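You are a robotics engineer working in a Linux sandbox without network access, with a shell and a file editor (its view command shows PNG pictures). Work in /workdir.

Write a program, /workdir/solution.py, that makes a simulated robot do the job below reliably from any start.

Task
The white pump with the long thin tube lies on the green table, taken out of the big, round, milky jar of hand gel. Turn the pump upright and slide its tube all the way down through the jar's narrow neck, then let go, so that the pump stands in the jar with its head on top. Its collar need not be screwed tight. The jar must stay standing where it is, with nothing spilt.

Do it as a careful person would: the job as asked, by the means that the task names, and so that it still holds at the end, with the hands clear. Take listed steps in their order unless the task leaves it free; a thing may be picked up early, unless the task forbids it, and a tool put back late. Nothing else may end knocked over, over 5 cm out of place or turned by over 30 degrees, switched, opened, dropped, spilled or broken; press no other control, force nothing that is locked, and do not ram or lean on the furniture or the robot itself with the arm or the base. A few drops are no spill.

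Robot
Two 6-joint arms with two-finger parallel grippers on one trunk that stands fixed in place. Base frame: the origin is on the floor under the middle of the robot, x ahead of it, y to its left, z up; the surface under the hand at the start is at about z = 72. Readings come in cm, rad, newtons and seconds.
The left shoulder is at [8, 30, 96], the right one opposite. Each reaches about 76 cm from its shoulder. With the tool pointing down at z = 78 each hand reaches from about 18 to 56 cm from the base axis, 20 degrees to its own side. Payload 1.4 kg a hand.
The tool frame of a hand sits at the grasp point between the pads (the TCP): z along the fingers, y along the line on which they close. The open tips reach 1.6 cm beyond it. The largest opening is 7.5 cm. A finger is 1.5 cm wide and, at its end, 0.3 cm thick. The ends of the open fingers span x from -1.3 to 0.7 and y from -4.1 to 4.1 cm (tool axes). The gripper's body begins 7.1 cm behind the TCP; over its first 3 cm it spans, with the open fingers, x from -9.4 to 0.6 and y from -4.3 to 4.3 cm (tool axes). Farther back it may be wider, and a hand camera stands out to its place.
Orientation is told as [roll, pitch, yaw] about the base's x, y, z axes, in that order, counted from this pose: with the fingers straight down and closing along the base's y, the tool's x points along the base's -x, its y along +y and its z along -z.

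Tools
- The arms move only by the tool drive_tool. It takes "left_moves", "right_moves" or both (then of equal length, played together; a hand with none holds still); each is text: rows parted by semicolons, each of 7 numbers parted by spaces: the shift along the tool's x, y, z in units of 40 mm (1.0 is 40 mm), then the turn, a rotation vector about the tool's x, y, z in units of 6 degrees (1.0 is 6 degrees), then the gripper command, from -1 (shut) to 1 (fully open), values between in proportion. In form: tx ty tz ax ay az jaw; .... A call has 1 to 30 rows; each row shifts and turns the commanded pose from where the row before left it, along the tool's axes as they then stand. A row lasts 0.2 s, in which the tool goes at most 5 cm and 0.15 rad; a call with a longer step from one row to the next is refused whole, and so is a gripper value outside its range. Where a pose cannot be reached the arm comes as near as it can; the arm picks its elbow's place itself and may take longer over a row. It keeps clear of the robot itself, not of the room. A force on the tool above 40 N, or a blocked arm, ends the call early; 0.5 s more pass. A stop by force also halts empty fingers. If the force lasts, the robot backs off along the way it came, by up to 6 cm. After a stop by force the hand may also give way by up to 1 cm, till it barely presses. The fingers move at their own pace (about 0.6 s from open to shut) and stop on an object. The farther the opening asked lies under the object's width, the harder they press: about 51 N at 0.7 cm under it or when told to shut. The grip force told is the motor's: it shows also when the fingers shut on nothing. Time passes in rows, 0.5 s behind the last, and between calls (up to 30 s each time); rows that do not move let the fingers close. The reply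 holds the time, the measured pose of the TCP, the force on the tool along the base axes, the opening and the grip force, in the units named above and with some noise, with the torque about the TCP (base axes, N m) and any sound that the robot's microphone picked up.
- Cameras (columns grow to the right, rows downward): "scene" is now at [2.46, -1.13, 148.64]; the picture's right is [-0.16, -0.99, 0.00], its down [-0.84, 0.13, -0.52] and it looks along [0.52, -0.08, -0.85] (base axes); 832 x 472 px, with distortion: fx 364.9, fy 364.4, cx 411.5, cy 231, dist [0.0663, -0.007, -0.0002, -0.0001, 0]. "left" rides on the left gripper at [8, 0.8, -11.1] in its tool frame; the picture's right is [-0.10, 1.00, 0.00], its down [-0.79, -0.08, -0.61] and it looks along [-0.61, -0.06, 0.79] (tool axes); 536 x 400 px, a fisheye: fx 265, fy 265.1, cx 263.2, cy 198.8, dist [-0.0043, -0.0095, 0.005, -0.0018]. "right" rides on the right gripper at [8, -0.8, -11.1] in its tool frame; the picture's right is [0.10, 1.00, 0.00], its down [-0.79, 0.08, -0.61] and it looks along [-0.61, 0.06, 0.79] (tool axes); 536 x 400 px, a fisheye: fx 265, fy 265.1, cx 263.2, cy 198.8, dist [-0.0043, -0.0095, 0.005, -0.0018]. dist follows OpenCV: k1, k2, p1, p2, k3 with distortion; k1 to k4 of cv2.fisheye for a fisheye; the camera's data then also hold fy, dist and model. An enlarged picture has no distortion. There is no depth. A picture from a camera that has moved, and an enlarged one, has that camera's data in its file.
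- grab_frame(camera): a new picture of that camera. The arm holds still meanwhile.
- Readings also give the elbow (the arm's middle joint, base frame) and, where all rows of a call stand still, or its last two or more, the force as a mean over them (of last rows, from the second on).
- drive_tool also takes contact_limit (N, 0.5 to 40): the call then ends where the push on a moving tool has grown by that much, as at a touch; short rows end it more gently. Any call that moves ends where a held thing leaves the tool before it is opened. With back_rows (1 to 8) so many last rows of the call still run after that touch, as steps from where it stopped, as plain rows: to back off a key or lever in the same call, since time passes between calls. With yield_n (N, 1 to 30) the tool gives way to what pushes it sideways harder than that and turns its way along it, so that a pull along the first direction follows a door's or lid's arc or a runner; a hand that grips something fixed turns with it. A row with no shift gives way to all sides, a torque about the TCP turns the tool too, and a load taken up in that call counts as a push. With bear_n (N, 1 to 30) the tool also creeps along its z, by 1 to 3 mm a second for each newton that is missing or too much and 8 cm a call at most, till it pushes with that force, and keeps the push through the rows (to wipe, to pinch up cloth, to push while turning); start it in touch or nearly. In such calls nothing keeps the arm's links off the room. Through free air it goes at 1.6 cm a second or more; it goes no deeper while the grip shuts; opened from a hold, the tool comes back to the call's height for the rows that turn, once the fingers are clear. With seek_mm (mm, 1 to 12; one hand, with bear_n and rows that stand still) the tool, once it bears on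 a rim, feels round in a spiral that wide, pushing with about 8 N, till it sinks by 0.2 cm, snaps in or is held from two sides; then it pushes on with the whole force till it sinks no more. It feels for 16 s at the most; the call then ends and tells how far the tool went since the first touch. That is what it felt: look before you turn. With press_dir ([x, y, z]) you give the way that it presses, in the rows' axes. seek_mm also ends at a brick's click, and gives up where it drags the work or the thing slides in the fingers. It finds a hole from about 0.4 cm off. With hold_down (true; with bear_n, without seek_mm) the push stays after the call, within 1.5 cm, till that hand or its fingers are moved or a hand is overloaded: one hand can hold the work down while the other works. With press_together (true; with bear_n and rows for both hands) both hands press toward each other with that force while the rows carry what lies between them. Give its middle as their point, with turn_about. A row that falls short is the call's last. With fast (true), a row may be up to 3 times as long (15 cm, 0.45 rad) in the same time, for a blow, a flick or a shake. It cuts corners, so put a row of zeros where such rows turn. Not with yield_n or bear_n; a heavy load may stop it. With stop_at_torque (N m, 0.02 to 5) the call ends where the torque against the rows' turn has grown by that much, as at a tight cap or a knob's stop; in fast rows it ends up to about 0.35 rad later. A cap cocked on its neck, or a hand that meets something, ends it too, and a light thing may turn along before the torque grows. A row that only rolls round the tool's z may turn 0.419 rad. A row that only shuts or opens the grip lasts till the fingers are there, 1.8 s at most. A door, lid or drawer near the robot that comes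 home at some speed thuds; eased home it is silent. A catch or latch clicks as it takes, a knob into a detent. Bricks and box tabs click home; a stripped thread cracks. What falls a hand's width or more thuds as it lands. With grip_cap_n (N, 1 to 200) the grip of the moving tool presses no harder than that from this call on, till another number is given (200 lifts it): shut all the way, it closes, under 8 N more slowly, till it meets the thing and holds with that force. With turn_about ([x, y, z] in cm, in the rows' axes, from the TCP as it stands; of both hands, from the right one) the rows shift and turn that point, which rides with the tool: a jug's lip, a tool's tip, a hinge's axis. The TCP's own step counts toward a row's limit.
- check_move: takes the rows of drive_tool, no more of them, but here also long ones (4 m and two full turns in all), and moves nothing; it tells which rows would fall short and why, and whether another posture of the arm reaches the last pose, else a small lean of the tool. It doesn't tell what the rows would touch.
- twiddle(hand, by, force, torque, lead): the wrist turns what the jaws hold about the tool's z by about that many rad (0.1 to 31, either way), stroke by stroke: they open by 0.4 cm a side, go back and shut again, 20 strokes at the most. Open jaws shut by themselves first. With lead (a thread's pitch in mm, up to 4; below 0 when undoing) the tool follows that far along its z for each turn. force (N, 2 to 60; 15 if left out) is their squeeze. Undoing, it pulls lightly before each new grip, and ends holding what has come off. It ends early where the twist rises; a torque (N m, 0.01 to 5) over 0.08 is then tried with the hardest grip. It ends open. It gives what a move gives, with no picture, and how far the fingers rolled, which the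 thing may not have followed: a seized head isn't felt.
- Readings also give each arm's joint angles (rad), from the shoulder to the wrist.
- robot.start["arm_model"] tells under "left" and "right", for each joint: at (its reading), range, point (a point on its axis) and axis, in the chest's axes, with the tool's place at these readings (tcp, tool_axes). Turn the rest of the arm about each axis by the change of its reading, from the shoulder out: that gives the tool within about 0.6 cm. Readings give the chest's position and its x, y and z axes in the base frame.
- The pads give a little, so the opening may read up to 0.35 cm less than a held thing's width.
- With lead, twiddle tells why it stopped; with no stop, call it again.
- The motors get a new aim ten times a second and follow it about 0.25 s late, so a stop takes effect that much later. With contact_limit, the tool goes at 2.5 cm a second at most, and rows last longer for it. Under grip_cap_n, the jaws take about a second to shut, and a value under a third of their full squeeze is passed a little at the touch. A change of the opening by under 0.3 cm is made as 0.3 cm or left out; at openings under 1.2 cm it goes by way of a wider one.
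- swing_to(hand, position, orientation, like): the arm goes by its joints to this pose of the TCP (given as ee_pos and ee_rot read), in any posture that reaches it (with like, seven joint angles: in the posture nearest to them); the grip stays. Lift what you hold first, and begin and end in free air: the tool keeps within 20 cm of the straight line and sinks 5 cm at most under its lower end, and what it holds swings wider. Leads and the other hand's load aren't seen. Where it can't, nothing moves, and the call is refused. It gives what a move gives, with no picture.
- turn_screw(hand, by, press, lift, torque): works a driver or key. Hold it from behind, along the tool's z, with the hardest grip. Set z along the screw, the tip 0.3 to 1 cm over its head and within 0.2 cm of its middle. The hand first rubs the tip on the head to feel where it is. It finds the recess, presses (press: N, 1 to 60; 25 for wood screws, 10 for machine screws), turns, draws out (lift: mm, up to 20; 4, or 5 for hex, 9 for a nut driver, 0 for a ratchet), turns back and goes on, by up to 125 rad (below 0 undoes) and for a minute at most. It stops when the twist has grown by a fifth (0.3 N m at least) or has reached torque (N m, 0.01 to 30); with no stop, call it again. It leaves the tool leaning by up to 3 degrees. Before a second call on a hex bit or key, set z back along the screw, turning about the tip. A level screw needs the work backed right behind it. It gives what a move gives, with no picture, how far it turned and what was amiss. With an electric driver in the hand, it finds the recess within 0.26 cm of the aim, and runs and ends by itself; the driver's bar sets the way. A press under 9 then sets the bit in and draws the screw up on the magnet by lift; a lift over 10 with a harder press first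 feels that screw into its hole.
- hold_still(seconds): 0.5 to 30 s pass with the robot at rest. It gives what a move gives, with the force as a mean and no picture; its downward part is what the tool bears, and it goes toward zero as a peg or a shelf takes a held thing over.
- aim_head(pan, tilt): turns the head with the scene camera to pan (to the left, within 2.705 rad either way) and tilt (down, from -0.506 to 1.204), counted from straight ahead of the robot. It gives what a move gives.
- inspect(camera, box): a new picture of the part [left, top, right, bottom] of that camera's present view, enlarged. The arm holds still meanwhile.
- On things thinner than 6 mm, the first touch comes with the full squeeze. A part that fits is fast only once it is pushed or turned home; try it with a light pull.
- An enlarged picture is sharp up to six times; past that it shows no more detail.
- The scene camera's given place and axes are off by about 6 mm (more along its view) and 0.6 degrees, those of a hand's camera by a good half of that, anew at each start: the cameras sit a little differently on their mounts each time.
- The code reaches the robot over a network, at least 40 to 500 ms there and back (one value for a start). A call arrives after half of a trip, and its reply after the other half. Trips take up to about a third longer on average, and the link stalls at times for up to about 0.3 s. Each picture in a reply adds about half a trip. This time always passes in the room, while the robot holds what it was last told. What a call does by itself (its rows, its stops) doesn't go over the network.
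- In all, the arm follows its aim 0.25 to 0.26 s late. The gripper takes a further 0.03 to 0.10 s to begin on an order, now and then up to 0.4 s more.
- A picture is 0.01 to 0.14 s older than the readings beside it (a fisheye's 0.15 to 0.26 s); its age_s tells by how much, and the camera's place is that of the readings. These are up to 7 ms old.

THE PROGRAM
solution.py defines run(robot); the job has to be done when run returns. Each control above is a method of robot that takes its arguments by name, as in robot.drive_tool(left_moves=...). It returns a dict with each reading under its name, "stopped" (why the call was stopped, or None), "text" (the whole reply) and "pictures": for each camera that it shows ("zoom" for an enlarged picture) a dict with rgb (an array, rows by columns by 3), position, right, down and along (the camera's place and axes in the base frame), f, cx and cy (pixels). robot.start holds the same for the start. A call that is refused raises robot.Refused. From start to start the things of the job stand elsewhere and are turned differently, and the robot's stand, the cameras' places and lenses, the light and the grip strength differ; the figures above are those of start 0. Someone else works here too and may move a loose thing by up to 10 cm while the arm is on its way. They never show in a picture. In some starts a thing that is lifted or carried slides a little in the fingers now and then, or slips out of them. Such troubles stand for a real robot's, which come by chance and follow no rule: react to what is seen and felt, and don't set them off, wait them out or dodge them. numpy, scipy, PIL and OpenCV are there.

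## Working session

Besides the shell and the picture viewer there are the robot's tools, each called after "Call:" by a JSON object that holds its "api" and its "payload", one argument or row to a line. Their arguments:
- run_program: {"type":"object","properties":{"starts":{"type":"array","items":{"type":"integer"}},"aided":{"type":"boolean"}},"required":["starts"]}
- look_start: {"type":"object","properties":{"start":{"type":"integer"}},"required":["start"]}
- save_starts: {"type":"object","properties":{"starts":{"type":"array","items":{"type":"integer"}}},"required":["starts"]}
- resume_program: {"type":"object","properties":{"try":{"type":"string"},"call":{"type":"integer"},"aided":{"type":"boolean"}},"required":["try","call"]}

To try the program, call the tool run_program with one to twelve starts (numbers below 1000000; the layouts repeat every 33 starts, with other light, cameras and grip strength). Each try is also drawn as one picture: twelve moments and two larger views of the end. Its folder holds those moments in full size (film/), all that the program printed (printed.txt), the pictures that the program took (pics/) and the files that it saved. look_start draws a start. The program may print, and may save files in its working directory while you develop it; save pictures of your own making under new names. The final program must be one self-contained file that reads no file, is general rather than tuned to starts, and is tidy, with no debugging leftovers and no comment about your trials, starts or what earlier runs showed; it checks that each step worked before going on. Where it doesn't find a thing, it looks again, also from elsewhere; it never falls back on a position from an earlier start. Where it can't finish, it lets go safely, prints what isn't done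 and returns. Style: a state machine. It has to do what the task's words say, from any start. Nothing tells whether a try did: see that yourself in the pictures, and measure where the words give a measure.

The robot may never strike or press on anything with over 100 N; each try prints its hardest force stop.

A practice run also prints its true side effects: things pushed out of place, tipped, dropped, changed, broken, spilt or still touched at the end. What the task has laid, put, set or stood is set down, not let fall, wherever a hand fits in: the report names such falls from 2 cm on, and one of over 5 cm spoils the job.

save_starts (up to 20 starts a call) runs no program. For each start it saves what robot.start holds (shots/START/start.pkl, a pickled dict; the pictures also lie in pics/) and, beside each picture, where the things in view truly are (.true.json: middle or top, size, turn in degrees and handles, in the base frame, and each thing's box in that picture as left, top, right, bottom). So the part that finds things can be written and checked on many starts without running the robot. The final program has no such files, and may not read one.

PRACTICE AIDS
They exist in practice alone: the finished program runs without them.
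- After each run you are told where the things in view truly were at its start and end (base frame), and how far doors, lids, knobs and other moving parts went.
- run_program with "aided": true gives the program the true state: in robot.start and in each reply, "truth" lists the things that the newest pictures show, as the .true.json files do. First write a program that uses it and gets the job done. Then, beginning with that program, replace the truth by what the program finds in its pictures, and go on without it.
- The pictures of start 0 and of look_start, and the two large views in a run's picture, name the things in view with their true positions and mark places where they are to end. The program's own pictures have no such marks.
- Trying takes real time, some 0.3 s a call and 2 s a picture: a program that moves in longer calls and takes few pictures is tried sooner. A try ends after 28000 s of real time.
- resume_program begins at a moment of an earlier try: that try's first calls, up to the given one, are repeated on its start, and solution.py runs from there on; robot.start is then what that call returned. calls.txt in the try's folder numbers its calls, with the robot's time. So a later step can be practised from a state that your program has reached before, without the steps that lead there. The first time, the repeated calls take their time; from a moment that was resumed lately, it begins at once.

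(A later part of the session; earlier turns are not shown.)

Call:
{"api": "run_program", "payload": {
  "starts": [0,1,3,6,9,10,11,12,13,14,15,16],
  "aided": true
}}

```text
start 0: the program ran to its end; ended at 149 s after 116 calls; force stops 0; side effects: none; picture: runs/023_start0/film.png
truly, at the start (base frame, cm): pump collar middle [63.6, 8.1, 75.9], turned 77.0 degrees; hand gel pump jar middle [50.3, -5.2, 81.8], turned 22.0 degrees; measuring jug middle [43.8, -36.8, 79.2], turned -105.0 degrees; spray bottle trigger middle [34.4, -17.4, 94.5], turned to -0.0 degrees (shut 0.0, open 20.0); spray bottle middle [31.8, -14.8, 85.5], turned 135.0 degrees; funnel middle [24.0, -46.7, 76.4], turned 165.0 degrees; sixth empty oval bottle press disc middle [46.0, -55.9, 88.2], turned to 0.0 degrees (shut 0.0, open 22.0); white cap middle [46.0, -55.9, 86.8], turned 65.0 degrees; empty oval bottle middle [46.0, -55.9, 79.7], turned 65.0 degrees; empty oval bottle middle [38.9, -62.9, 79.7], turned 58.0 degrees; fourth empty oval bottle press disc middle [52.0, -61.9, 88.2], turned to 0.0 degrees (shut 0.0, open 22.0); white cap middle [52.0, -61.9, 86.8], turned 51.0 degrees; empty oval bottle middle [52.0, -61.9, 79.7], turned 51.0 degrees; kitchen scale middle [70.0, -47.4, 72.9], turned 45.0 degrees; hand gel spout middle [72.7, 18.6, 72.8], turned to -0.0 degrees (shut -180.0, open 180.0); empty oval bottle middle [44.9, -68.9, 79.7], turned 44.0 degrees
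truly, at the end (base frame, cm): pump collar middle [50.3, -5.3, 82.9], turned 153.0 degrees; hand gel pump jar middle [50.3, -5.3, 81.8], turned 22.0 degrees; spray bottle trigger middle [34.4, -17.4, 94.5], turned to -0.0 degrees (shut 0.0, open 20.0); sixth empty oval bottle press disc middle [46.0, -55.9, 88.2], turned to 0.0 degrees (shut 0.0, open 22.0); white cap middle [46.0, -55.9, 86.8], turned 65.0 degrees; fifth empty oval bottle press disc middle [38.9, -62.9, 88.2], turned to -0.0 degrees (shut 0.0, open 22.0); white cap middle [38.9, -62.9, 86.8], turned 58.0 degrees; fourth empty oval bottle press disc middle [52.0, -61.9, 88.2], turned to 0.0 degrees (shut 0.0, open 22.0); white cap middle [52.0, -61.9, 86.8], turned 51.0 degrees; measuring jug middle [43.8, -36.8, 79.2], turned -105.0 degrees; third empty oval bottle press disc middle [44.9, -68.9, 88.2], turned to 0.0 degrees (shut 0.0, open 22.0); hand gel pump middle [50.3, -5.3, 96.2], slid to -0.0 (shut 0.0, open 2.5); white cap middle [44.9, -68.9, 86.8], turned 44.0 degrees; empty oval bottle middle [46.0, -55.9, 79.7], turned 65.0 degrees
truly, parts that move: spray bottle trigger turns from 0 (shut) to 20 (open) degrees: -0 at the start, -0 to -0 on the way, -0 at the end; sixth empty oval bottle press disc turns from 0 (shut) to 22 (open) degrees: 0 at the start, 0 to 0 on the way, 0 at the end; fourth empty oval bottle press disc turns from 0 (shut) to 22 (open) degrees: 0 at the start, 0 to 0 on the way, 0 at the end; hand gel spout turns from -180 (shut) to 180 (open) degrees: -0 at the start, -0 to -0 on the way, 0 at the end; second empty oval bottle press disc turns from 0 (shut) to 22 (open) degrees: -0 at the start, -0 to -0 on the way, -0 at the end; fifth empty oval bottle press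 disc turns from 0 (shut) to 22 (open) degrees: -0 at the start, -0 to -0 on the way, -0 at the end; third empty oval bottle press disc turns from 0 (shut) to 22 (open) degrees: 0 at the start, 0 to 0 on the way, 0 at the end; hand gel pump slides from 0 (shut) to 25 (open) mm: -0 at the start, -0 to -0 on the way, -0 at the end
FAULT unseated
Done: the pump stands in the jar.
survey pick offer take hover aim lower release check regrip seat release check

start 1: the program ran to its end; ended at 181 s after 120 calls; force stops 0; side effects: none; picture: runs/023_start1/film.png
truly, at the start (base frame, cm): pump collar middle [63.7, 7.9, 75.9], turned 78.0 degrees; hand gel pump jar middle [74.0, -11.6, 81.8], turned 99.0 degrees; measuring jug middle [43.8, -36.8, 79.2], turned -105.0 degrees; spray bottle trigger middle [34.4, -17.4, 94.5], turned to -0.0 degrees (shut 0.0, open 20.0); spray bottle middle [31.8, -14.8, 85.5], turned 135.0 degrees; sixth empty oval bottle press disc middle [46.0, -55.9, 88.2], turned to 0.0 degrees (shut 0.0, open 22.0); white cap middle [46.0, -55.9, 86.8], turned 65.0 degrees; funnel middle [24.0, -46.7, 76.4], turned 165.0 degrees; empty oval bottle middle [46.0, -55.9, 79.7], turned 65.0 degrees; fourth empty oval bottle press disc middle [52.0, -61.9, 88.2], turned to 0.0 degrees (shut 0.0, open 22.0); white cap middle [52.0, -61.9, 86.8], turned 51.0 degrees; empty oval bottle middle [38.9, -62.9, 79.7], turned 58.0 degrees; empty oval bottle middle [52.0, -61.9, 79.7], turned 51.0 degrees; kitchen scale middle [70.0, -47.4, 72.9], turned 45.0 degrees; hand gel spout middle [72.6, 18.5, 72.8], turned to -0.0 degrees (shut -180.0, open 180.0); empty oval bottle middle [44.9, -68.9, 79.7], turned 44.0 degrees
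truly, at the end (base frame, cm): pump collar middle [74.2, -11.8, 82.9], turned 150.0 degrees; hand gel pump jar middle [74.2, -11.8, 81.8], turned 98.0 degrees; sixth empty oval bottle press disc middle [46.0, -55.9, 88.2], turned to 0.0 degrees (shut 0.0, open 22.0); white cap middle [46.0, -55.9, 86.8], turned 65.0 degrees; fifth empty oval bottle press disc middle [38.9, -62.9, 88.2], turned to -0.0 degrees (shut 0.0, open 22.0); white cap middle [38.9, -62.9, 86.8], turned 58.0 degrees; fourth empty oval bottle press disc middle [52.0, -61.9, 88.2], turned to 0.0 degrees (shut 0.0, open 22.0); white cap middle [52.0, -61.9, 86.8], turned 51.0 degrees; measuring jug middle [43.8, -36.8, 79.2], turned -105.0 degrees; third empty oval bottle press disc middle [44.9, -68.9, 88.2], turned to 0.0 degrees (shut 0.0, open 22.0); empty oval bottle middle [46.0, -55.9, 79.7], turned 65.0 degrees; white cap middle [44.9, -68.9, 86.8], turned 44.0 degrees
truly, parts that move: spray bottle trigger turns from 0 (shut) to 20 (open) degrees: -0 at the start, -0 to -0 on the way, -0 at the end; sixth empty oval bottle press disc turns from 0 (shut) to 22 (open) degrees: 0 at the start, 0 to 0 on the way, 0 at the end; fourth empty oval bottle press disc turns from 0 (shut) to 22 (open) degrees: 0 at the start, 0 to 0 on the way, 0 at the end; hand gel spout turns from -180 (shut) to 180 (open) degrees: -0 at the start, -0 to -0 on the way, 0 at the end; second empty oval bottle press disc turns from 0 (shut) to 22 (open) degrees: -0 at the start, -0 to -0 on the way, -0 at the end; fifth empty oval bottle press disc turns from 0 (shut) to 22 (open) degrees: -0 at the start, -0 to -0 on the way, -0 at the end; third empty oval bottle press disc turns from 0 (shut) to 22 (open)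 degrees: 0 at the start, 0 to 0 on the way, 0 at the end; hand gel pump slides from 0 (shut) to 25 (open) mm: -0 at the start, -0 to -0 on the way, -0 at the end
FAULT slipL0
Trouble in the step 'offer': the pump slipped out of the left hand
Done: the pump stands in the jar.
survey pick offer recover survey pick offer take take hover aim lower seat release check

start 3: the program ran to its end; ended at 360 s after 295 calls; force stops 0; side effects: none; picture: runs/023_start3/film.png
truly, at the start (base frame, cm): pump collar middle [60.1, 11.4, 75.9], turned 78.0 degrees; hand gel pump jar middle [55.6, -18.2, 81.8], turned -83.0 degrees; measuring jug middle [40.3, -33.2, 79.2], turned -105.0 degrees; sixth empty oval bottle press disc middle [42.4, -52.3, 88.2], turned to 0.0 degrees (shut 0.0, open 22.0); white cap middle [42.4, -52.3, 86.8], turned 65.0 degrees; spray bottle middle [28.3, -11.3, 85.5], turned 135.0 degrees; empty oval bottle middle [42.4, -52.3, 79.7], turned 65.0 degrees; funnel middle [20.5, -43.1, 76.4], turned 165.0 degrees; fourth empty oval bottle press disc middle [48.4, -58.3, 88.2], turned to 0.0 degrees (shut 0.0, open 22.0); white cap middle [48.4, -58.3, 86.8], turned 51.0 degrees; empty oval bottle middle [48.4, -58.3, 79.7], turned 51.0 degrees; empty oval bottle middle [35.4, -59.4, 79.7], turned 58.0 degrees; kitchen scale middle [66.5, -43.8, 72.9], turned 45.0 degrees; hand gel spout middle [69.0, 22.1, 72.8], turned to -0.0 degrees (shut -180.0, open 180.0); empty oval bottle middle [41.4, -65.4, 79.7], turned 44.0 degrees; second empty oval bottle press disc middle [54.4, -64.3, 88.2], turned to -0.0 degrees (shut 0.0, open 22.0)
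truly, at the end (base frame, cm): pump collar middle [54.9, -18.8, 82.9], turned 117.0 degrees; hand gel pump jar middle [54.9, -18.8, 81.8], turned -86.0 degrees; sixth empty oval bottle press disc middle [42.4, -52.3, 88.2], turned to 0.0 degrees (shut 0.0, open 22.0); white cap middle [42.4, -52.3, 86.8], turned 65.0 degrees; hand gel pump middle [54.9, -18.8, 96.2], slid to -0.0 (shut 0.0, open 2.5); fifth empty oval bottle press disc middle [35.4, -59.4, 88.2], turned to -0.0 degrees (shut 0.0, open 22.0); fourth empty oval bottle press disc middle [48.4, -58.3, 88.2], turned to 0.0 degrees (shut 0.0, open 22.0); hand gel spout middle [59.1, -16.7, 96.4], turned to -0.0 degrees (shut -180.0, open 180.0); white cap middle [35.4, -59.4, 86.8], turned 58.0 degrees; white cap middle [48.4, -58.3, 86.8], turned 51.0 degrees; third empty oval bottle press disc middle [41.4, -65.4, 88.2], turned to 0.0 degrees (shut 0.0, open 22.0); measuring jug middle [40.3, -33.2, 79.2], turned -105.0 degrees; white cap middle [41.4, -65.4, 86.8], turned 44.0 degrees; empty oval bottle middle [42.4, -52.3, 79.7], turned 65.0 degrees; second empty oval bottle press disc middle [54.4, -64.3, 88.2], turned to -0.0 degrees (shut 0.0, open 22.0); white cap middle [54.4, -64.3, 86.8], turned 37.0 degrees
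truly, parts that move: sixth empty oval bottle press disc turns from 0 (shut) to 22 (open) degrees: 0 at the start, 0 to 0 on the way, 0 at the end; fourth empty oval bottle press disc turns from 0 (shut) to 22 (open) degrees: 0 at the start, 0 to 0 on the way, 0 at the end; hand gel spout turns from -180 (shut) to 180 (open) degrees: -0 at the start, -0 to -0 on the way, -0 at the end; second empty oval bottle press disc turns from 0 (shut) to 22 (open) degrees: -0 at the start, -0 to -0 on the way, -0 at the end; first empty oval bottle press disc turns from 0 (shut) to 22 (open) degrees: -0 at the start, -0 to -0 on the way, -0 at the end; fifth empty oval bottle press disc turns from 0 (shut) to 22 (open) degrees: -0 at the start, -0 to -0 on the way, -0 at the end; third empty oval bottle press disc turns from 0 (shut) to 22 (open) degrees: 0 at the start, 0 to 0 on the way, 0 at the end; hand gel pump slides from 0 (shut) to 25 (open) mm: -0 at the start, -0 to -0 on the way, -0 at the end
FAULT slipNeck
Trouble in the step 'lower': the pump slipped out of the right hand
Done: the pump stands in the jar.
survey pick offer take hover aim lower recover survey check regrip seat seat seat seat seat seat release check regrip seat release check

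start 6: the program ran to its end; ended at 191 s after 108 calls; force stops 0; side effects: none; picture: runs/023_start6/film.png
truly, at the start (base frame, cm): pump collar middle [60.4, 11.7, 75.9], turned 78.0 degrees; hand gel pump jar middle [43.5, -1.6, 81.8], turned 138.0 degrees; measuring jug middle [40.3, -33.2, 79.2], turned -105.0 degrees; sixth empty oval bottle press disc middle [42.4, -52.3, 88.2], turned to 0.0 degrees (shut 0.0, open 22.0); white cap middle [42.4, -52.3, 86.8], turned 65.0 degrees; spray bottle middle [28.3, -11.3, 85.5], turned 135.0 degrees; empty oval bottle middle [42.4, -52.3, 79.7], turned 65.0 degrees; funnel middle [20.5, -43.1, 76.4], turned 165.0 degrees; fourth empty oval bottle press disc middle [48.4, -58.3, 88.2], turned to 0.0 degrees (shut 0.0, open 22.0); white cap middle [48.4, -58.3, 86.8], turned 51.0 degrees; empty oval bottle middle [48.4, -58.3, 79.7], turned 51.0 degrees; empty oval bottle middle [35.4, -59.4, 79.7], turned 58.0 degrees; kitchen scale middle [66.5, -43.8, 72.9], turned 45.0 degrees; hand gel spout middle [69.4, 22.4, 72.8], turned to -0.0 degrees (shut -180.0, open 180.0); empty oval bottle middle [41.4, -65.4, 79.7], turned 44.0 degrees; hand gel pump middle [71.7, 18.4, 73.7], slid to -0.0 (shut 0.0, open 2.5)
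truly, at the end (base frame, cm): pump collar middle [43.5, -1.7, 82.9], turned -174.0 degrees; hand gel pump jar middle [43.5, -1.7, 81.8], turned 139.0 degrees; sixth empty oval bottle press disc middle [42.4, -52.3, 88.2], turned to 0.0 degrees (shut 0.0, open 22.0); white cap middle [42.4, -52.3, 86.8], turned 65.0 degrees; fifth empty oval bottle press disc middle [35.4, -59.4, 88.2], turned to -0.0 degrees (shut 0.0, open 22.0); fourth empty oval bottle press disc middle [48.4, -58.3, 88.2], turned to 0.0 degrees (shut 0.0, open 22.0); spray bottle trigger middle [30.9, -13.9, 94.5], turned to -0.0 degrees (shut 0.0, open 20.0); white cap middle [35.4, -59.4, 86.8], turned 58.0 degrees; white cap middle [48.4, -58.3, 86.8], turned 51.0 degrees; third empty oval bottle press disc middle [41.4, -65.4, 88.2], turned to 0.0 degrees (shut 0.0, open 22.0); white cap middle [41.4, -65.4, 86.8], turned 44.0 degrees; measuring jug middle [40.3, -33.2, 79.2], turned -105.0 degrees; empty oval bottle middle [42.4, -52.3, 79.7], turned 65.0 degrees; second empty oval bottle press disc middle [54.4, -64.3, 88.2], turned to -0.0 degrees (shut 0.0, open 22.0); white cap middle [54.4, -64.3, 86.8], turned 37.0 degrees; hand gel spout middle [43.0, 2.9, 96.4], turned to -0.0 degrees (shut -180.0, open 180.0)
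truly, parts that move: sixth empty oval bottle press disc turns from 0 (shut) to 22 (open) degrees: 0 at the start, 0 to 0 on the way, 0 at the end; fourth empty oval bottle press disc turns from 0 (shut) to 22 (open) degrees: 0 at the start, 0 to 0 on the way, 0 at the end; hand gel spout turns from -180 (shut) to 180 (open) degrees: -0 at the start, -0 to -0 on the way, -0 at the end; hand gel pump slides from 0 (shut) to 25 (open) mm: -0 at the start, -0 to -0 on the way, -0 at the end; second empty oval bottle press disc turns from 0 (shut) to 22 (open) degrees: -0 at the start, -0 to -0 on the way, -0 at the end; fifth empty oval bottle press disc turns from 0 (shut) to 22 (open) degrees: -0 at the start, -0 to -0 on the way, -0 at the end; third empty oval bottle press disc turns from 0 (shut) to 22 (open) degrees: 0 at the start, 0 to 0 on the way, 0 at the end; spray bottle trigger turns from 0 (shut) to 20 (open) degrees: -0 at the start, -0 to -0 on the way, -0 at the end
FAULT slipHover
Trouble in the step 'withdraw': the pump slipped out of the right hand
Done: the pump stands in the jar.
survey pick offer take hover aim withdraw recover survey check regrip seat release check

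start 9: the program ran to its end; ended at 115 s after 86 calls; force stops 1, the hardest at 40 N; side effects: none; picture: runs/023_start9/film.png
truly, at the start (base frame, cm): pump collar middle [60.5, 11.6, 75.9], turned 78.0 degrees; hand gel pump jar middle [62.1, -2.0, 81.8], turned 145.0 degrees; measuring jug middle [40.3, -33.2, 79.2], turned -105.0 degrees; sixth empty oval bottle press disc middle [42.4, -52.3, 88.2], turned to 0.0 degrees (shut 0.0, open 22.0); white cap middle [42.4, -52.3, 86.8], turned 65.0 degrees; spray bottle middle [28.3, -11.3, 85.5], turned 135.0 degrees; empty oval bottle middle [42.4, -52.3, 79.7], turned 65.0 degrees; funnel middle [20.5, -43.1, 76.4], turned 165.0 degrees; fourth empty oval bottle press disc middle [48.4, -58.3, 88.2], turned to 0.0 degrees (shut 0.0, open 22.0); white cap middle [48.4, -58.3, 86.8], turned 51.0 degrees; empty oval bottle middle [48.4, -58.3, 79.7], turned 51.0 degrees; empty oval bottle middle [35.4, -59.4, 79.7], turned 58.0 degrees; kitchen scale middle [66.5, -43.8, 72.9], turned 45.0 degrees; hand gel spout middle [69.4, 22.3, 72.8], turned to -0.0 degrees (shut -180.0, open 180.0); white cap middle [41.4, -65.4, 86.8], turned 44.0 degrees; empty oval bottle middle [41.4, -65.4, 79.7], turned 44.0 degrees
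truly, at the end (base frame, cm): pump collar middle [61.6, -2.2, 82.9], turned 127.0 degrees; hand gel pump jar middle [61.6, -2.2, 81.8], turned 145.0 degrees; sixth empty oval bottle press disc middle [42.4, -52.3, 88.2], turned to 0.0 degrees (shut 0.0, open 22.0); white cap middle [42.4, -52.3, 86.8], turned 65.0 degrees; fifth empty oval bottle press disc middle [35.4, -59.4, 88.2], turned to -0.0 degrees (shut 0.0, open 22.0); fourth empty oval bottle press disc middle [48.4, -58.3, 88.2], turned to 0.0 degrees (shut 0.0, open 22.0); white cap middle [35.4, -59.4, 86.8], turned 58.0 degrees; white cap middle [48.4, -58.3, 86.8], turned 51.0 degrees; third empty oval bottle press disc middle [41.4, -65.4, 88.2], turned to 0.0 degrees (shut 0.0, open 22.0); white cap middle [41.4, -65.4, 86.8], turned 44.0 degrees; measuring jug middle [40.3, -33.2, 79.2], turned -105.0 degrees; empty oval bottle middle [42.4, -52.3, 79.7], turned 65.0 degrees; second empty oval bottle press disc middle [54.4, -64.3, 88.2], turned to -0.0 degrees (shut 0.0, open 22.0); white cap middle [54.4, -64.3, 86.8], turned 37.0 degrees; empty oval bottle middle [35.4, -59.4, 79.7], turned 58.0 degrees; empty oval bottle middle [48.4, -58.3, 79.7], turned 51.0 degrees
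truly, parts that move: sixth empty oval bottle press disc turns from 0 (shut) to 22 (open) degrees: 0 at the start, 0 to 0 on the way, 0 at the end; fourth empty oval bottle press disc turns from 0 (shut) to 22 (open) degrees: 0 at the start, 0 to 0 on the way, 0 at the end; hand gel spout turns from -180 (shut) to 180 (open) degrees: -0 at the start, -0 to -0 on the way, -0 at the end; second empty oval bottle press disc turns from 0 (shut) to 22 (open) degrees: -0 at the start, -0 to -0 on the way, -0 at the end; fifth empty oval bottle press disc turns from 0 (shut) to 22 (open) degrees: -0 at the start, -0 to -0 on the way, -0 at the end; third empty oval bottle press disc turns from 0 (shut) to 22 (open) degrees: 0 at the start, 0 to 0 on the way, 0 at the end; hand gel pump slides from 0 (shut) to 25 (open) mm: -0 at the start, -0 to -0 on the way, -0 at the end
FAULT pump4
Done: the pump stands in the jar.
survey pick offer take hover aim lower seat release check

start 10: the program ran to its end; ended at 151 s after 103 calls; force stops 0; side effects: none; picture: runs/023_start10/film.png
truly, at the start (base frame, cm): pump collar middle [59.9, 11.8, 75.9], turned 76.0 degrees; hand gel pump jar middle [68.2, -8.6, 81.8], turned 136.0 degrees; measuring jug middle [40.3, -33.2, 79.2], turned -105.0 degrees; sixth empty oval bottle press disc middle [42.4, -52.3, 88.2], turned to 0.0 degrees (shut 0.0, open 22.0); white cap middle [42.4, -52.3, 86.8], turned 65.0 degrees; spray bottle middle [28.3, -11.3, 85.5], turned 135.0 degrees; empty oval bottle middle [42.4, -52.3, 79.7], turned 65.0 degrees; funnel middle [20.5, -43.1, 76.4], turned 165.0 degrees; fourth empty oval bottle press disc middle [48.4, -58.3, 88.2], turned to 0.0 degrees (shut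 0.0, open 22.0); white cap middle [48.4, -58.3, 86.8], turned 51.0 degrees; empty oval bottle middle [48.4, -58.3, 79.7], turned 51.0 degrees; empty oval bottle middle [35.4, -59.4, 79.7], turned 58.0 degrees; kitchen scale middle [66.5, -43.8, 72.9], turned 45.0 degrees; hand gel spout middle [69.2, 22.1, 72.8], turned to -0.0 degrees (shut -180.0, open 180.0); empty oval bottle middle [41.4, -65.4, 79.7], turned 44.0 degrees; hand gel pump middle [71.4, 18.1, 73.7], slid to -0.0 (shut 0.0, open 2.5)
truly, at the end (base frame, cm): pump collar middle [68.4, -8.5, 82.9], turned 159.0 degrees; hand gel pump jar middle [68.4, -8.5, 81.8], turned 133.0 degrees; sixth empty oval bottle press disc middle [42.4, -52.3, 88.2], turned to 0.0 degrees (shut 0.0, open 22.0); white cap middle [42.4, -52.3, 86.8], turned 65.0 degrees; fifth empty oval bottle press disc middle [35.4, -59.4, 88.2], turned to -0.0 degrees (shut 0.0, open 22.0); fourth empty oval bottle press disc middle [48.4, -58.3, 88.2], turned to 0.0 degrees (shut 0.0, open 22.0); white cap middle [35.4, -59.4, 86.8], turned 58.0 degrees; white cap middle [48.4, -58.3, 86.8], turned 51.0 degrees; third empty oval bottle press disc middle [41.4, -65.4, 88.2], turned to 0.0 degrees (shut 0.0, open 22.0); white cap middle [41.4, -65.4, 86.8], turned 44.0 degrees; measuring jug middle [40.3, -33.2, 79.2], turned -105.0 degrees; empty oval bottle middle [42.4, -52.3, 79.7], turned 65.0 degrees; second empty oval bottle press disc middle [54.4, -64.3, 88.2], turned to -0.0 degrees (shut 0.0, open 22.0); white cap middle [54.4, -64.3, 86.8], turned 37.0 degrees; empty oval bottle middle [35.4, -59.4, 79.7], turned 58.0 degrees; first empty oval bottle press disc middle [47.4, -71.4, 88.2], turned to -0.0 degrees (shut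 0.0, open 22.0)
truly, parts that move: sixth empty oval bottle press disc turns from 0 (shut) to 22 (open) degrees: 0 at the start, 0 to 0 on the way, 0 at the end; fourth empty oval bottle press disc turns from 0 (shut) to 22 (open) degrees: 0 at the start, 0 to 0 on the way, 0 at the end; hand gel spout turns from -180 (shut) to 180 (open) degrees: -0 at the start, -0 to 0.1 on the way, 0.1 at the end; hand gel pump slides from 0 (shut) to 25 (open) mm: -0 at the start, -0 to -0 on the way, -0 at the end; second empty oval bottle press disc turns from 0 (shut) to 22 (open) degrees: -0 at the start, -0 to -0 on the way, -0 at the end; fifth empty oval bottle press disc turns from 0 (shut) to 22 (open) degrees: -0 at the start, -0 to -0 on the way, -0 at the end; third empty oval bottle press disc turns from 0 (shut) to 22 (open) degrees: 0 at the start, 0 to 0 on the way, 0 at the end; first empty oval bottle press disc turns from 0 (shut) to 22 (open) degrees: -0 at the start, -0 to -0 on the way, -0 at the end
FAULT jar8
Trouble in the step 'aim': the scene camera does not find the jar where it was
Done: the pump stands in the jar.
survey pick offer take hover aim recover withdraw survey hover aim lower seat release check

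start 11: the program ran to its end; ended at 118 s after 92 calls; force stops 0; side effects: none; picture: runs/023_start11/film.png
truly, at the start (base frame, cm): pump collar middle [60.4, 11.7, 75.9], turned 78.0 degrees; hand gel pump jar middle [65.8, -14.8, 81.8], turned 31.0 degrees; measuring jug middle [40.3, -33.2, 79.2], turned -105.0 degrees; sixth empty oval bottle press disc middle [42.4, -52.3, 88.2], turned to 0.0 degrees (shut 0.0, open 22.0); white cap middle [42.4, -52.3, 86.8], turned 65.0 degrees; spray bottle middle [28.3, -11.3, 85.5], turned 135.0 degrees; empty oval bottle middle [42.4, -52.3, 79.7], turned 65.0 degrees; funnel middle [20.5, -43.1, 76.4], turned 165.0 degrees; fourth empty oval bottle press disc middle [48.4, -58.3, 88.2], turned to 0.0 degrees (shut 0.0, open 22.0); white cap middle [48.4, -58.3, 86.8], turned 51.0 degrees; white cap middle [35.4, -59.4, 86.8], turned 58.0 degrees; empty oval bottle middle [48.4, -58.3, 79.7], turned 51.0 degrees; empty oval bottle middle [35.4, -59.4, 79.7], turned 58.0 degrees; kitchen scale middle [66.5, -43.8, 72.9], turned 45.0 degrees; hand gel spout middle [69.3, 22.4, 72.8], turned to -0.0 degrees (shut -180.0, open 180.0); white cap middle [41.4, -65.4, 86.8], turned 44.0 degrees
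truly, at the end (base frame, cm): pump collar middle [65.5, -14.9, 82.9], turned 163.0 degrees; hand gel pump jar middle [65.5, -14.9, 81.8], turned 32.0 degrees; sixth empty oval bottle press disc middle [42.4, -52.3, 88.2], turned to 0.0 degrees (shut 0.0, open 22.0); white cap middle [42.4, -52.3, 86.8], turned 65.0 degrees; fifth empty oval bottle press disc middle [35.4, -59.4, 88.2], turned to -0.0 degrees (shut 0.0, open 22.0); fourth empty oval bottle press disc middle [48.4, -58.3, 88.2], turned to 0.0 degrees (shut 0.0, open 22.0); white cap middle [35.4, -59.4, 86.8], turned 58.0 degrees; white cap middle [48.4, -58.3, 86.8], turned 51.0 degrees; third empty oval bottle press disc middle [41.4, -65.4, 88.2], turned to 0.0 degrees (shut 0.0, open 22.0); white cap middle [41.4, -65.4, 86.8], turned 44.0 degrees; measuring jug middle [40.3, -33.2, 79.2], turned -105.0 degrees; empty oval bottle middle [42.4, -52.3, 79.7], turned 65.0 degrees; second empty oval bottle press disc middle [54.4, -64.3, 88.2], turned to -0.0 degrees (shut 0.0, open 22.0); white cap middle [54.4, -64.3, 86.8], turned 37.0 degrees; hand gel pump middle [65.5, -14.9, 96.2], slid to -0.0 (shut 0.0, open 2.5); empty oval bottle middle [35.4, -59.4, 79.7], turned 58.0 degrees
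truly, parts that move: sixth empty oval bottle press disc turns from 0 (shut) to 22 (open) degrees: 0 at the start, 0 to 0 on the way, 0 at the end; fourth empty oval bottle press disc turns from 0 (shut) to 22 (open) degrees: 0 at the start, 0 to 0 on the way, 0 at the end; hand gel spout turns from -180 (shut) to 180 (open) degrees: -0 at the start, -0.1 to -0 on the way, -0.1 at the end; second empty oval bottle press disc turns from 0 (shut) to 22 (open) degrees: -0 at the start, -0 to -0 on the way, -0 at the end; fifth empty oval bottle press disc turns from 0 (shut) to 22 (open) degrees: -0 at the start, -0 to -0 on the way, -0 at the end; third empty oval bottle press disc turns from 0 (shut) to 22 (open) degrees: 0 at the start, 0 to 0 on the way, 0 at the end; hand gel pump slides from 0 (shut) to 25 (open) mm: -0 at the start, -0 to -0 on the way, -0 at the end; spray bottle trigger turns from 0 (shut) to 20 (open) degrees: -0 at the start, -0 to -0 on the way, -0 at the end
FAULT search
Done: the pump stands in the jar.
survey search pick offer take hover aim lower seat release check

start 12: the program ran to its end; ended at 84 s after 49 calls; force stops 0; side effects: empty tipped; empty tipped; empty tipped; empty tipped; empty was pushed out of place; empty was pushed out of place; picture: runs/023_start12/film.png
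truly, at the start (base frame, cm): pump collar middle [60.1, 12.2, 75.9], turned 75.0 degrees; hand gel pump jar middle [53.3, -9.5, 81.8], turned -21.0 degrees; measuring jug middle [40.3, -33.2, 79.2], turned -105.0 degrees; sixth empty oval bottle press disc middle [42.4, -52.3, 88.2], turned to 0.0 degrees (shut 0.0, open 22.0); white cap middle [42.4, -52.3, 86.8], turned 65.0 degrees; spray bottle middle [28.3, -11.3, 85.5], turned 135.0 degrees; empty oval bottle middle [42.4, -52.3, 79.7], turned 65.0 degrees; funnel middle [20.5, -43.1, 76.4], turned 165.0 degrees; fourth empty oval bottle press disc middle [48.4, -58.3, 88.2], turned to 0.0 degrees (shut 0.0, open 22.0); white cap middle [48.4, -58.3, 86.8], turned 51.0 degrees; white cap middle [35.4, -59.4, 86.8], turned 58.0 degrees; empty oval bottle middle [48.4, -58.3, 79.7], turned 51.0 degrees; empty oval bottle middle [35.4, -59.4, 79.7], turned 58.0 degrees; kitchen scale middle [66.5, -43.8, 72.9], turned 45.0 degrees; hand gel spout middle [69.6, 22.4, 72.8], turned to -0.0 degrees (shut -180.0, open 180.0); white cap middle [41.4, -65.4, 86.8], turned 44.0 degrees
truly, at the end (base frame, cm): pump collar middle [25.6, -38.3, 75.9], turned -21.0 degrees; hand gel pump jar middle [53.3, -9.5, 81.8], turned -21.0 degrees; fourth empty oval bottle press disc middle [48.4, -58.3, 88.2], turned to 0.0 degrees (shut 0.0, open 22.0); white cap middle [48.4, -58.3, 86.8], turned 51.0 degrees; measuring jug middle [40.3, -33.2, 79.2], turned -105.0 degrees; second empty oval bottle press disc middle [54.4, -64.3, 88.2], turned to -0.0 degrees (shut 0.0, open 22.0); white cap middle [54.4, -64.3, 86.8], turned 37.0 degrees; empty oval bottle middle [48.4, -58.3, 79.7], turned 51.0 degrees
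truly, parts that move: sixth empty oval bottle press disc turns from 0 (shut) to 22 (open) degrees: 0 at the start, 0 to 0 on the way, 0 at the end; fourth empty oval bottle press disc turns from 0 (shut) to 22 (open) degrees: 0 at the start, 0 to 0 on the way, 0 at the end; hand gel spout turns from -180 (shut) to 180 (open) degrees: -0 at the start, -0 to -0 on the way, -0 at the end; second empty oval bottle press disc turns from 0 (shut) to 22 (open) degrees: -0 at the start, -0 to -0 on the way, -0 at the end; first empty oval bottle press disc turns from 0 (shut) to 22 (open) degrees: -0 at the start, -0 to -0 on the way, -0 at the end; fifth empty oval bottle press disc turns from 0 (shut) to 22 (open) degrees: -0 at the start, -0 to 1.5 on the way, 1.5 at the end; third empty oval bottle press disc turns from 0 (shut) to 22 (open) degrees: 0 at the start, 0 to 0 on the way, 0 at the end; hand gel pump slides from 0 (shut) to 25 (open) mm: -0 at the start, -0 to -0 on the way, -0 at the end
FAULT stuckR
Not done: the pump is not known to stand in the jar, as test.
survey pick offer take

start 13: the program ran to its end; ended at 62 s after 31 calls; force stops 0; side effects: none; picture: runs/023_start13/film.png
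truly, at the start (base frame, cm): pump collar middle [60.0, 11.9, 75.9], turned 76.0 degrees; hand gel pump jar middle [53.0, -13.5, 81.8], turned -99.0 degrees; measuring jug middle [40.3, -33.2, 79.2], turned -105.0 degrees; sixth empty oval bottle press disc middle [42.4, -52.3, 88.2], turned to 0.0 degrees (shut 0.0, open 22.0); white cap middle [42.4, -52.3, 86.8], turned 65.0 degrees; spray bottle middle [28.3, -11.3, 85.5], turned 135.0 degrees; empty oval bottle middle [42.4, -52.3, 79.7], turned 65.0 degrees; funnel middle [20.5, -43.1, 76.4], turned 165.0 degrees; fourth empty oval bottle press disc middle [48.4, -58.3, 88.2], turned to 0.0 degrees (shut 0.0, open 22.0); white cap middle [48.4, -58.3, 86.8], turned 51.0 degrees; empty oval bottle middle [48.4, -58.3, 79.7], turned 51.0 degrees; empty oval bottle middle [35.4, -59.4, 79.7], turned 58.0 degrees; kitchen scale middle [66.5, -43.8, 72.9], turned 45.0 degrees; hand gel spout middle [69.3, 22.2, 72.8], turned to -0.0 degrees (shut -180.0, open 180.0); empty oval bottle middle [41.4, -65.4, 79.7], turned 44.0 degrees; hand gel pump middle [71.4, 18.1, 73.7], slid to -0.0 (shut 0.0, open 2.5)
truly, at the end (base frame, cm): pump collar middle [47.6, 14.1, 75.8], turned 87.0 degrees; hand gel pump jar middle [53.0, -13.5, 81.8], turned -99.0 degrees; sixth empty oval bottle press disc middle [42.4, -52.3, 88.2], turned to 0.0 degrees (shut 0.0, open 22.0); white cap middle [42.4, -52.3, 86.8], turned 65.0 degrees; fifth empty oval bottle press disc middle [35.4, -59.4, 88.2], turned to -0.0 degrees (shut 0.0, open 22.0); fourth empty oval bottle press disc middle [48.4, -58.3, 88.2], turned to 0.0 degrees (shut 0.0, open 22.0); white cap middle [35.4, -59.4, 86.8], turned 58.0 degrees; white cap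 middle [48.4, -58.3, 86.8], turned 51.0 degrees; third empty oval bottle press disc middle [41.4, -65.4, 88.2], turned to 0.0 degrees (shut 0.0, open 22.0); measuring jug middle [40.3, -33.2, 79.2], turned -105.0 degrees; white cap middle [41.4, -65.4, 86.8], turned 44.0 degrees; empty oval bottle middle [42.4, -52.3, 79.7], turned 65.0 degrees; second empty oval bottle press disc middle [54.4, -64.3, 88.2], turned to -0.0 degrees (shut 0.0, open 22.0); white cap middle [54.4, -64.3, 86.8], turned 37.0 degrees; empty oval bottle middle [35.4, -59.4, 79.7], turned 58.0 degrees; empty oval bottle middle [48.4, -58.3, 79.7], turned 51.0 degrees
truly, parts that move: sixth empty oval bottle press disc turns from 0 (shut) to 22 (open) degrees: 0 at the start, 0 to 0 on the way, 0 at the end; fourth empty oval bottle press disc turns from 0 (shut) to 22 (open) degrees: 0 at the start, 0 to 0 on the way, 0 at the end; hand gel spout turns from -180 (shut) to 180 (open) degrees: -0 at the start, -0 to -0 on the way, -0 at the end; hand gel pump slides from 0 (shut) to 25 (open) mm: -0 at the start, -0 to -0 on the way, -0 at the end; second empty oval bottle press disc turns from 0 (shut) to 22 (open) degrees: -0 at the start, -0 to -0 on the way, -0 at the end; fifth empty oval bottle press disc turns from 0 (shut) to 22 (open) degrees: -0 at the start, -0 to -0 on the way, -0 at the end; third empty oval bottle press disc turns from 0 (shut) to 22 (open) degrees: 0 at the start, 0 to 0 on the way, 0 at the end
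FAULT stuckL
Not done: the pump is not known to stand in the jar, as test.
survey pick offer

start 14: the program ran to its end; ended at 96 s after 64 calls; force stops 0; side effects: none; picture: runs/023_start14/film.png
truly, at the start (base frame, cm): pump collar middle [63.5, 8.2, 75.9], turned 76.0 degrees; hand gel pump jar middle [65.6, -20.2, 81.8], turned 100.0 degrees; measuring jug middle [43.8, -36.8, 79.2], turned -105.0 degrees; spray bottle trigger middle [34.4, -17.4, 94.5], turned to -0.0 degrees (shut 0.0, open 20.0); spray bottle middle [31.8, -14.8, 85.5], turned 135.0 degrees; sixth empty oval bottle press disc middle [46.0, -55.9, 88.2], turned to 0.0 degrees (shut 0.0, open 22.0); white cap middle [46.0, -55.9, 86.8], turned 65.0 degrees; funnel middle [24.0, -46.7, 76.4], turned 165.0 degrees; empty oval bottle middle [46.0, -55.9, 79.7], turned 65.0 degrees; white cap middle [38.9, -62.9, 86.8], turned 58.0 degrees; fourth empty oval bottle press disc middle [52.0, -61.9, 88.2], turned to 0.0 degrees (shut 0.0, open 22.0); white cap middle [52.0, -61.9, 86.8], turned 51.0 degrees; empty oval bottle middle [38.9, -62.9, 79.7], turned 58.0 degrees; empty oval bottle middle [52.0, -61.9, 79.7], turned 51.0 degrees; kitchen scale middle [70.0, -47.4, 72.9], turned 45.0 degrees; hand gel spout middle [72.7, 18.6, 72.8], turned to -0.0 degrees (shut -180.0, open 180.0)
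truly, at the end (base frame, cm): pump collar middle [66.3, -22.5, 83.8], turned 157.0 degrees; hand gel pump jar middle [65.6, -20.2, 81.8], turned 100.0 degrees; sixth empty oval bottle press disc middle [46.0, -55.9, 88.2], turned to 0.0 degrees (shut 0.0, open 22.0); white cap middle [46.0, -55.9, 86.8], turned 65.0 degrees; fifth empty oval bottle press disc middle [38.9, -62.9, 88.2], turned to -0.0 degrees (shut 0.0, open 22.0); white cap middle [38.9, -62.9, 86.8], turned 58.0 degrees; fourth empty oval bottle press disc middle [52.0, -61.9, 88.2], turned to 0.0 degrees (shut 0.0, open 22.0); hand gel pump middle [65.0, -18.3, 96.3], slid to -0.0 (shut 0.0, open 2.5); measuring jug middle [43.8, -36.8, 79.2], turned -105.0 degrees; white cap middle [52.0, -61.9, 86.8], turned 51.0 degrees; third empty oval bottle press disc middle [44.9, -68.9, 88.2], turned to 0.0 degrees (shut 0.0, open 22.0); empty oval bottle middle [46.0, -55.9, 79.7], turned 65.0 degrees; white cap middle [44.9, -68.9, 86.8], turned 44.0 degrees; hand gel spout middle [67.0, -14.2, 95.3], turned to -0.0 degrees (shut -180.0, open 180.0); second empty oval bottle press disc middle [58.0, -67.9, 88.2], turned to -0.0 degrees (shut 0.0, open 22.0)
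truly, parts that move: spray bottle trigger turns from 0 (shut) to 20 (open) degrees: -0 at the start, -0 to -0 on the way, -0 at the end; sixth empty oval bottle press disc turns from 0 (shut) to 22 (open) degrees: 0 at the start, 0 to 0 on the way, 0 at the end; fourth empty oval bottle press disc turns from 0 (shut) to 22 (open) degrees: 0 at the start, 0 to 0 on the way, 0 at the end; hand gel spout turns from -180 (shut) to 180 (open) degrees: -0 at the start, -0 to -0 on the way, -0 at the end; second empty oval bottle press disc turns from 0 (shut) to 22 (open) degrees: -0 at the start, -0 to -0 on the way, -0 at the end; fifth empty oval bottle press disc turns from 0 (shut) to 22 (open) degrees: -0 at the start, -0 to -0 on the way, -0 at the end; third empty oval bottle press disc turns from 0 (shut) to 22 (open) degrees: 0 at the start, 0 to 0 on the way, 0 at the end; hand gel pump slides from 0 (shut) to 25 (open) mm: -0 at the start, -0 to -0 on the way, -0 at the end
FAULT stuckNeck
Not done: the pump is not known to stand in the jar, as test.
survey pick offer take hover aim lower

start 15: the program ran to its end; ended at 155 s after 111 calls; force stops 1, the hardest at 40 N; side effects: none; picture: runs/023_start15/film.png
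truly, at the start (base frame, cm): pump collar middle [63.2, 8.8, 75.9], turned 73.0 degrees; hand gel pump jar middle [69.8, -14.2, 81.8], turned -104.0 degrees; measuring jug middle [43.8, -36.8, 79.2], turned -105.0 degrees; spray bottle trigger middle [34.4, -17.4, 94.5], turned to -0.0 degrees (shut 0.0, open 20.0); spray bottle middle [31.8, -14.8, 85.5], turned 135.0 degrees; sixth empty oval bottle press disc middle [46.0, -55.9, 88.2], turned to 0.0 degrees (shut 0.0, open 22.0); white cap middle [46.0, -55.9, 86.8], turned 65.0 degrees; funnel middle [24.0, -46.7, 76.4], turned 165.0 degrees; empty oval bottle middle [46.0, -55.9, 79.7], turned 65.0 degrees; white cap middle [38.9, -62.9, 86.8], turned 58.0 degrees; fourth empty oval bottle press disc middle [52.0, -61.9, 88.2], turned to 0.0 degrees (shut 0.0, open 22.0); white cap middle [52.0, -61.9, 86.8], turned 51.0 degrees; empty oval bottle middle [38.9, -62.9, 79.7], turned 58.0 degrees; empty oval bottle middle [52.0, -61.9, 79.7], turned 51.0 degrees; kitchen scale middle [70.0, -47.4, 72.9], turned 45.0 degrees; hand gel spout middle [73.1, 18.7, 72.8], turned to -0.0 degrees (shut -180.0, open 180.0)
truly, at the end (base frame, cm): pump collar middle [69.4, -14.4, 82.9], turned 152.0 degrees; hand gel pump jar middle [69.4, -14.4, 81.8], turned -104.0 degrees; sixth empty oval bottle press disc middle [46.0, -55.9, 88.2], turned to 0.0 degrees (shut 0.0, open 22.0); white cap middle [46.0, -55.9, 86.8], turned 65.0 degrees; fifth empty oval bottle press disc middle [38.9, -62.9, 88.2], turned to -0.0 degrees (shut 0.0, open 22.0); white cap middle [38.9, -62.9, 86.8], turned 58.0 degrees; fourth empty oval bottle press disc middle [52.0, -61.9, 88.2], turned to 0.0 degrees (shut 0.0, open 22.0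); measuring jug middle [43.8, -36.8, 79.2], turned -105.0 degrees; white cap middle [52.0, -61.9, 86.8], turned 51.0 degrees; third empty oval bottle press disc middle [44.9, -68.9, 88.2], turned to 0.0 degrees (shut 0.0, open 22.0); empty oval bottle middle [46.0, -55.9, 79.7], turned 65.0 degrees; white cap middle [44.9, -68.9, 86.8], turned 44.0 degrees; second empty oval bottle press disc middle [58.0, -67.9, 88.2], turned to -0.0 degrees (shut 0.0, open 22.0); hand gel pump middle [69.4, -14.4, 96.2], slid to -0.0 (shut 0.0, open 2.5); empty oval bottle middle [38.9, -62.9, 79.7], turned 58.0 degrees
truly, parts that move: spray bottle trigger turns from 0 (shut) to 20 (open) degrees: -0 at the start, -0 to -0 on the way, -0 at the end; sixth empty oval bottle press disc turns from 0 (shut) to 22 (open) degrees: 0 at the start, 0 to 0 on the way, 0 at the end; fourth empty oval bottle press disc turns from 0 (shut) to 22 (open) degrees: 0 at the start, 0 to 0 on the way, 0 at the end; hand gel spout turns from -180 (shut) to 180 (open) degrees: -0 at the start, -0 to -0 on the way, -0 at the end; second empty oval bottle press disc turns from 0 (shut) to 22 (open) degrees: -0 at the start, -0 to -0 on the way, -0 at the end; fifth empty oval bottle press disc turns from 0 (shut) to 22 (open) degrees: -0 at the start, -0 to -0 on the way, -0 at the end; third empty oval bottle press disc turns from 0 (shut) to 22 (open) degrees: 0 at the start, 0 to 0 on the way, 0 at the end; hand gel pump slides from 0 (shut) to 25 (open) mm: -0 at the start, -0 to -0 on the way, -0 at the end
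FAULT withdraw
Done: the pump stands in the jar.
survey pick offer take hover aim lower withdraw survey hover aim lower seat release check

start 16: the program ran to its end; ended at 230 s after 110 calls; force stops 0; side effects: none; picture: runs/023_start16/film.png
truly, at the start (base frame, cm): pump collar middle [59.4, 16.0, 75.9], turned 122.0 degrees; hand gel pump jar middle [60.5, -6.3, 81.8], turned -85.0 degrees; spray bottle middle [53.0, -23.0, 85.5], turned 180.0 degrees; spray bottle trigger middle [56.7, -23.0, 94.5], turned to -0.0 degrees (shut 0.0, open 20.0); hand gel spout middle [58.3, 29.8, 72.8], turned to -0.0 degrees (shut -180.0, open 180.0); hand gel pump middle [62.7, 28.6, 73.7], slid to -0.0 (shut 0.0, open 2.5); blue ink pad middle [69.2, 25.0, 72.6], turned 179.0 degrees; measuring jug middle [77.0, -30.0, 79.2], turned -60.0 degrees; funnel middle [70.0, -51.0, 76.4], turned -150.0 degrees
truly, at the end (base frame, cm): pump collar middle [49.4, -37.9, 75.9], turned -28.0 degrees; hand gel pump jar middle [60.5, -6.3, 81.8], turned -85.0 degrees; spray bottle trigger middle [56.7, -23.0, 94.5], turned to -0.0 degrees (shut 0.0, open 20.0); spray bottle middle [53.0, -23.0, 85.5], turned 180.0 degrees
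truly, parts that move: spray bottle trigger turns from 0 (shut) to 20 (open) degrees: -0 at the start, -0 to -0 on the way, -0 at the end; hand gel spout turns from -180 (shut) to 180 (open) degrees: -0 at the start, -0 to -0 on the way, -0 at the end; hand gel pump slides from 0 (shut) to 25 (open) mm: -0 at the start, -0 to -0 on the way, -0 at the end; fifth empty oval bottle press disc turns from 0 (shut) to 22 (open) degrees: -0 at the start, -0 to -0 on the way, -0 at the end; sixth empty oval bottle press disc turns from 0 (shut) to 22 (open) degrees: 0 at the start, 0 to 0 on the way, 0 at the end
FAULT layR
Not done: the pump is not known to stand in the jar, as the step 'lay_down' was needed too often.
survey pick offer take lay_down survey pick lay_down survey pick lay_down survey pick lay_down
```

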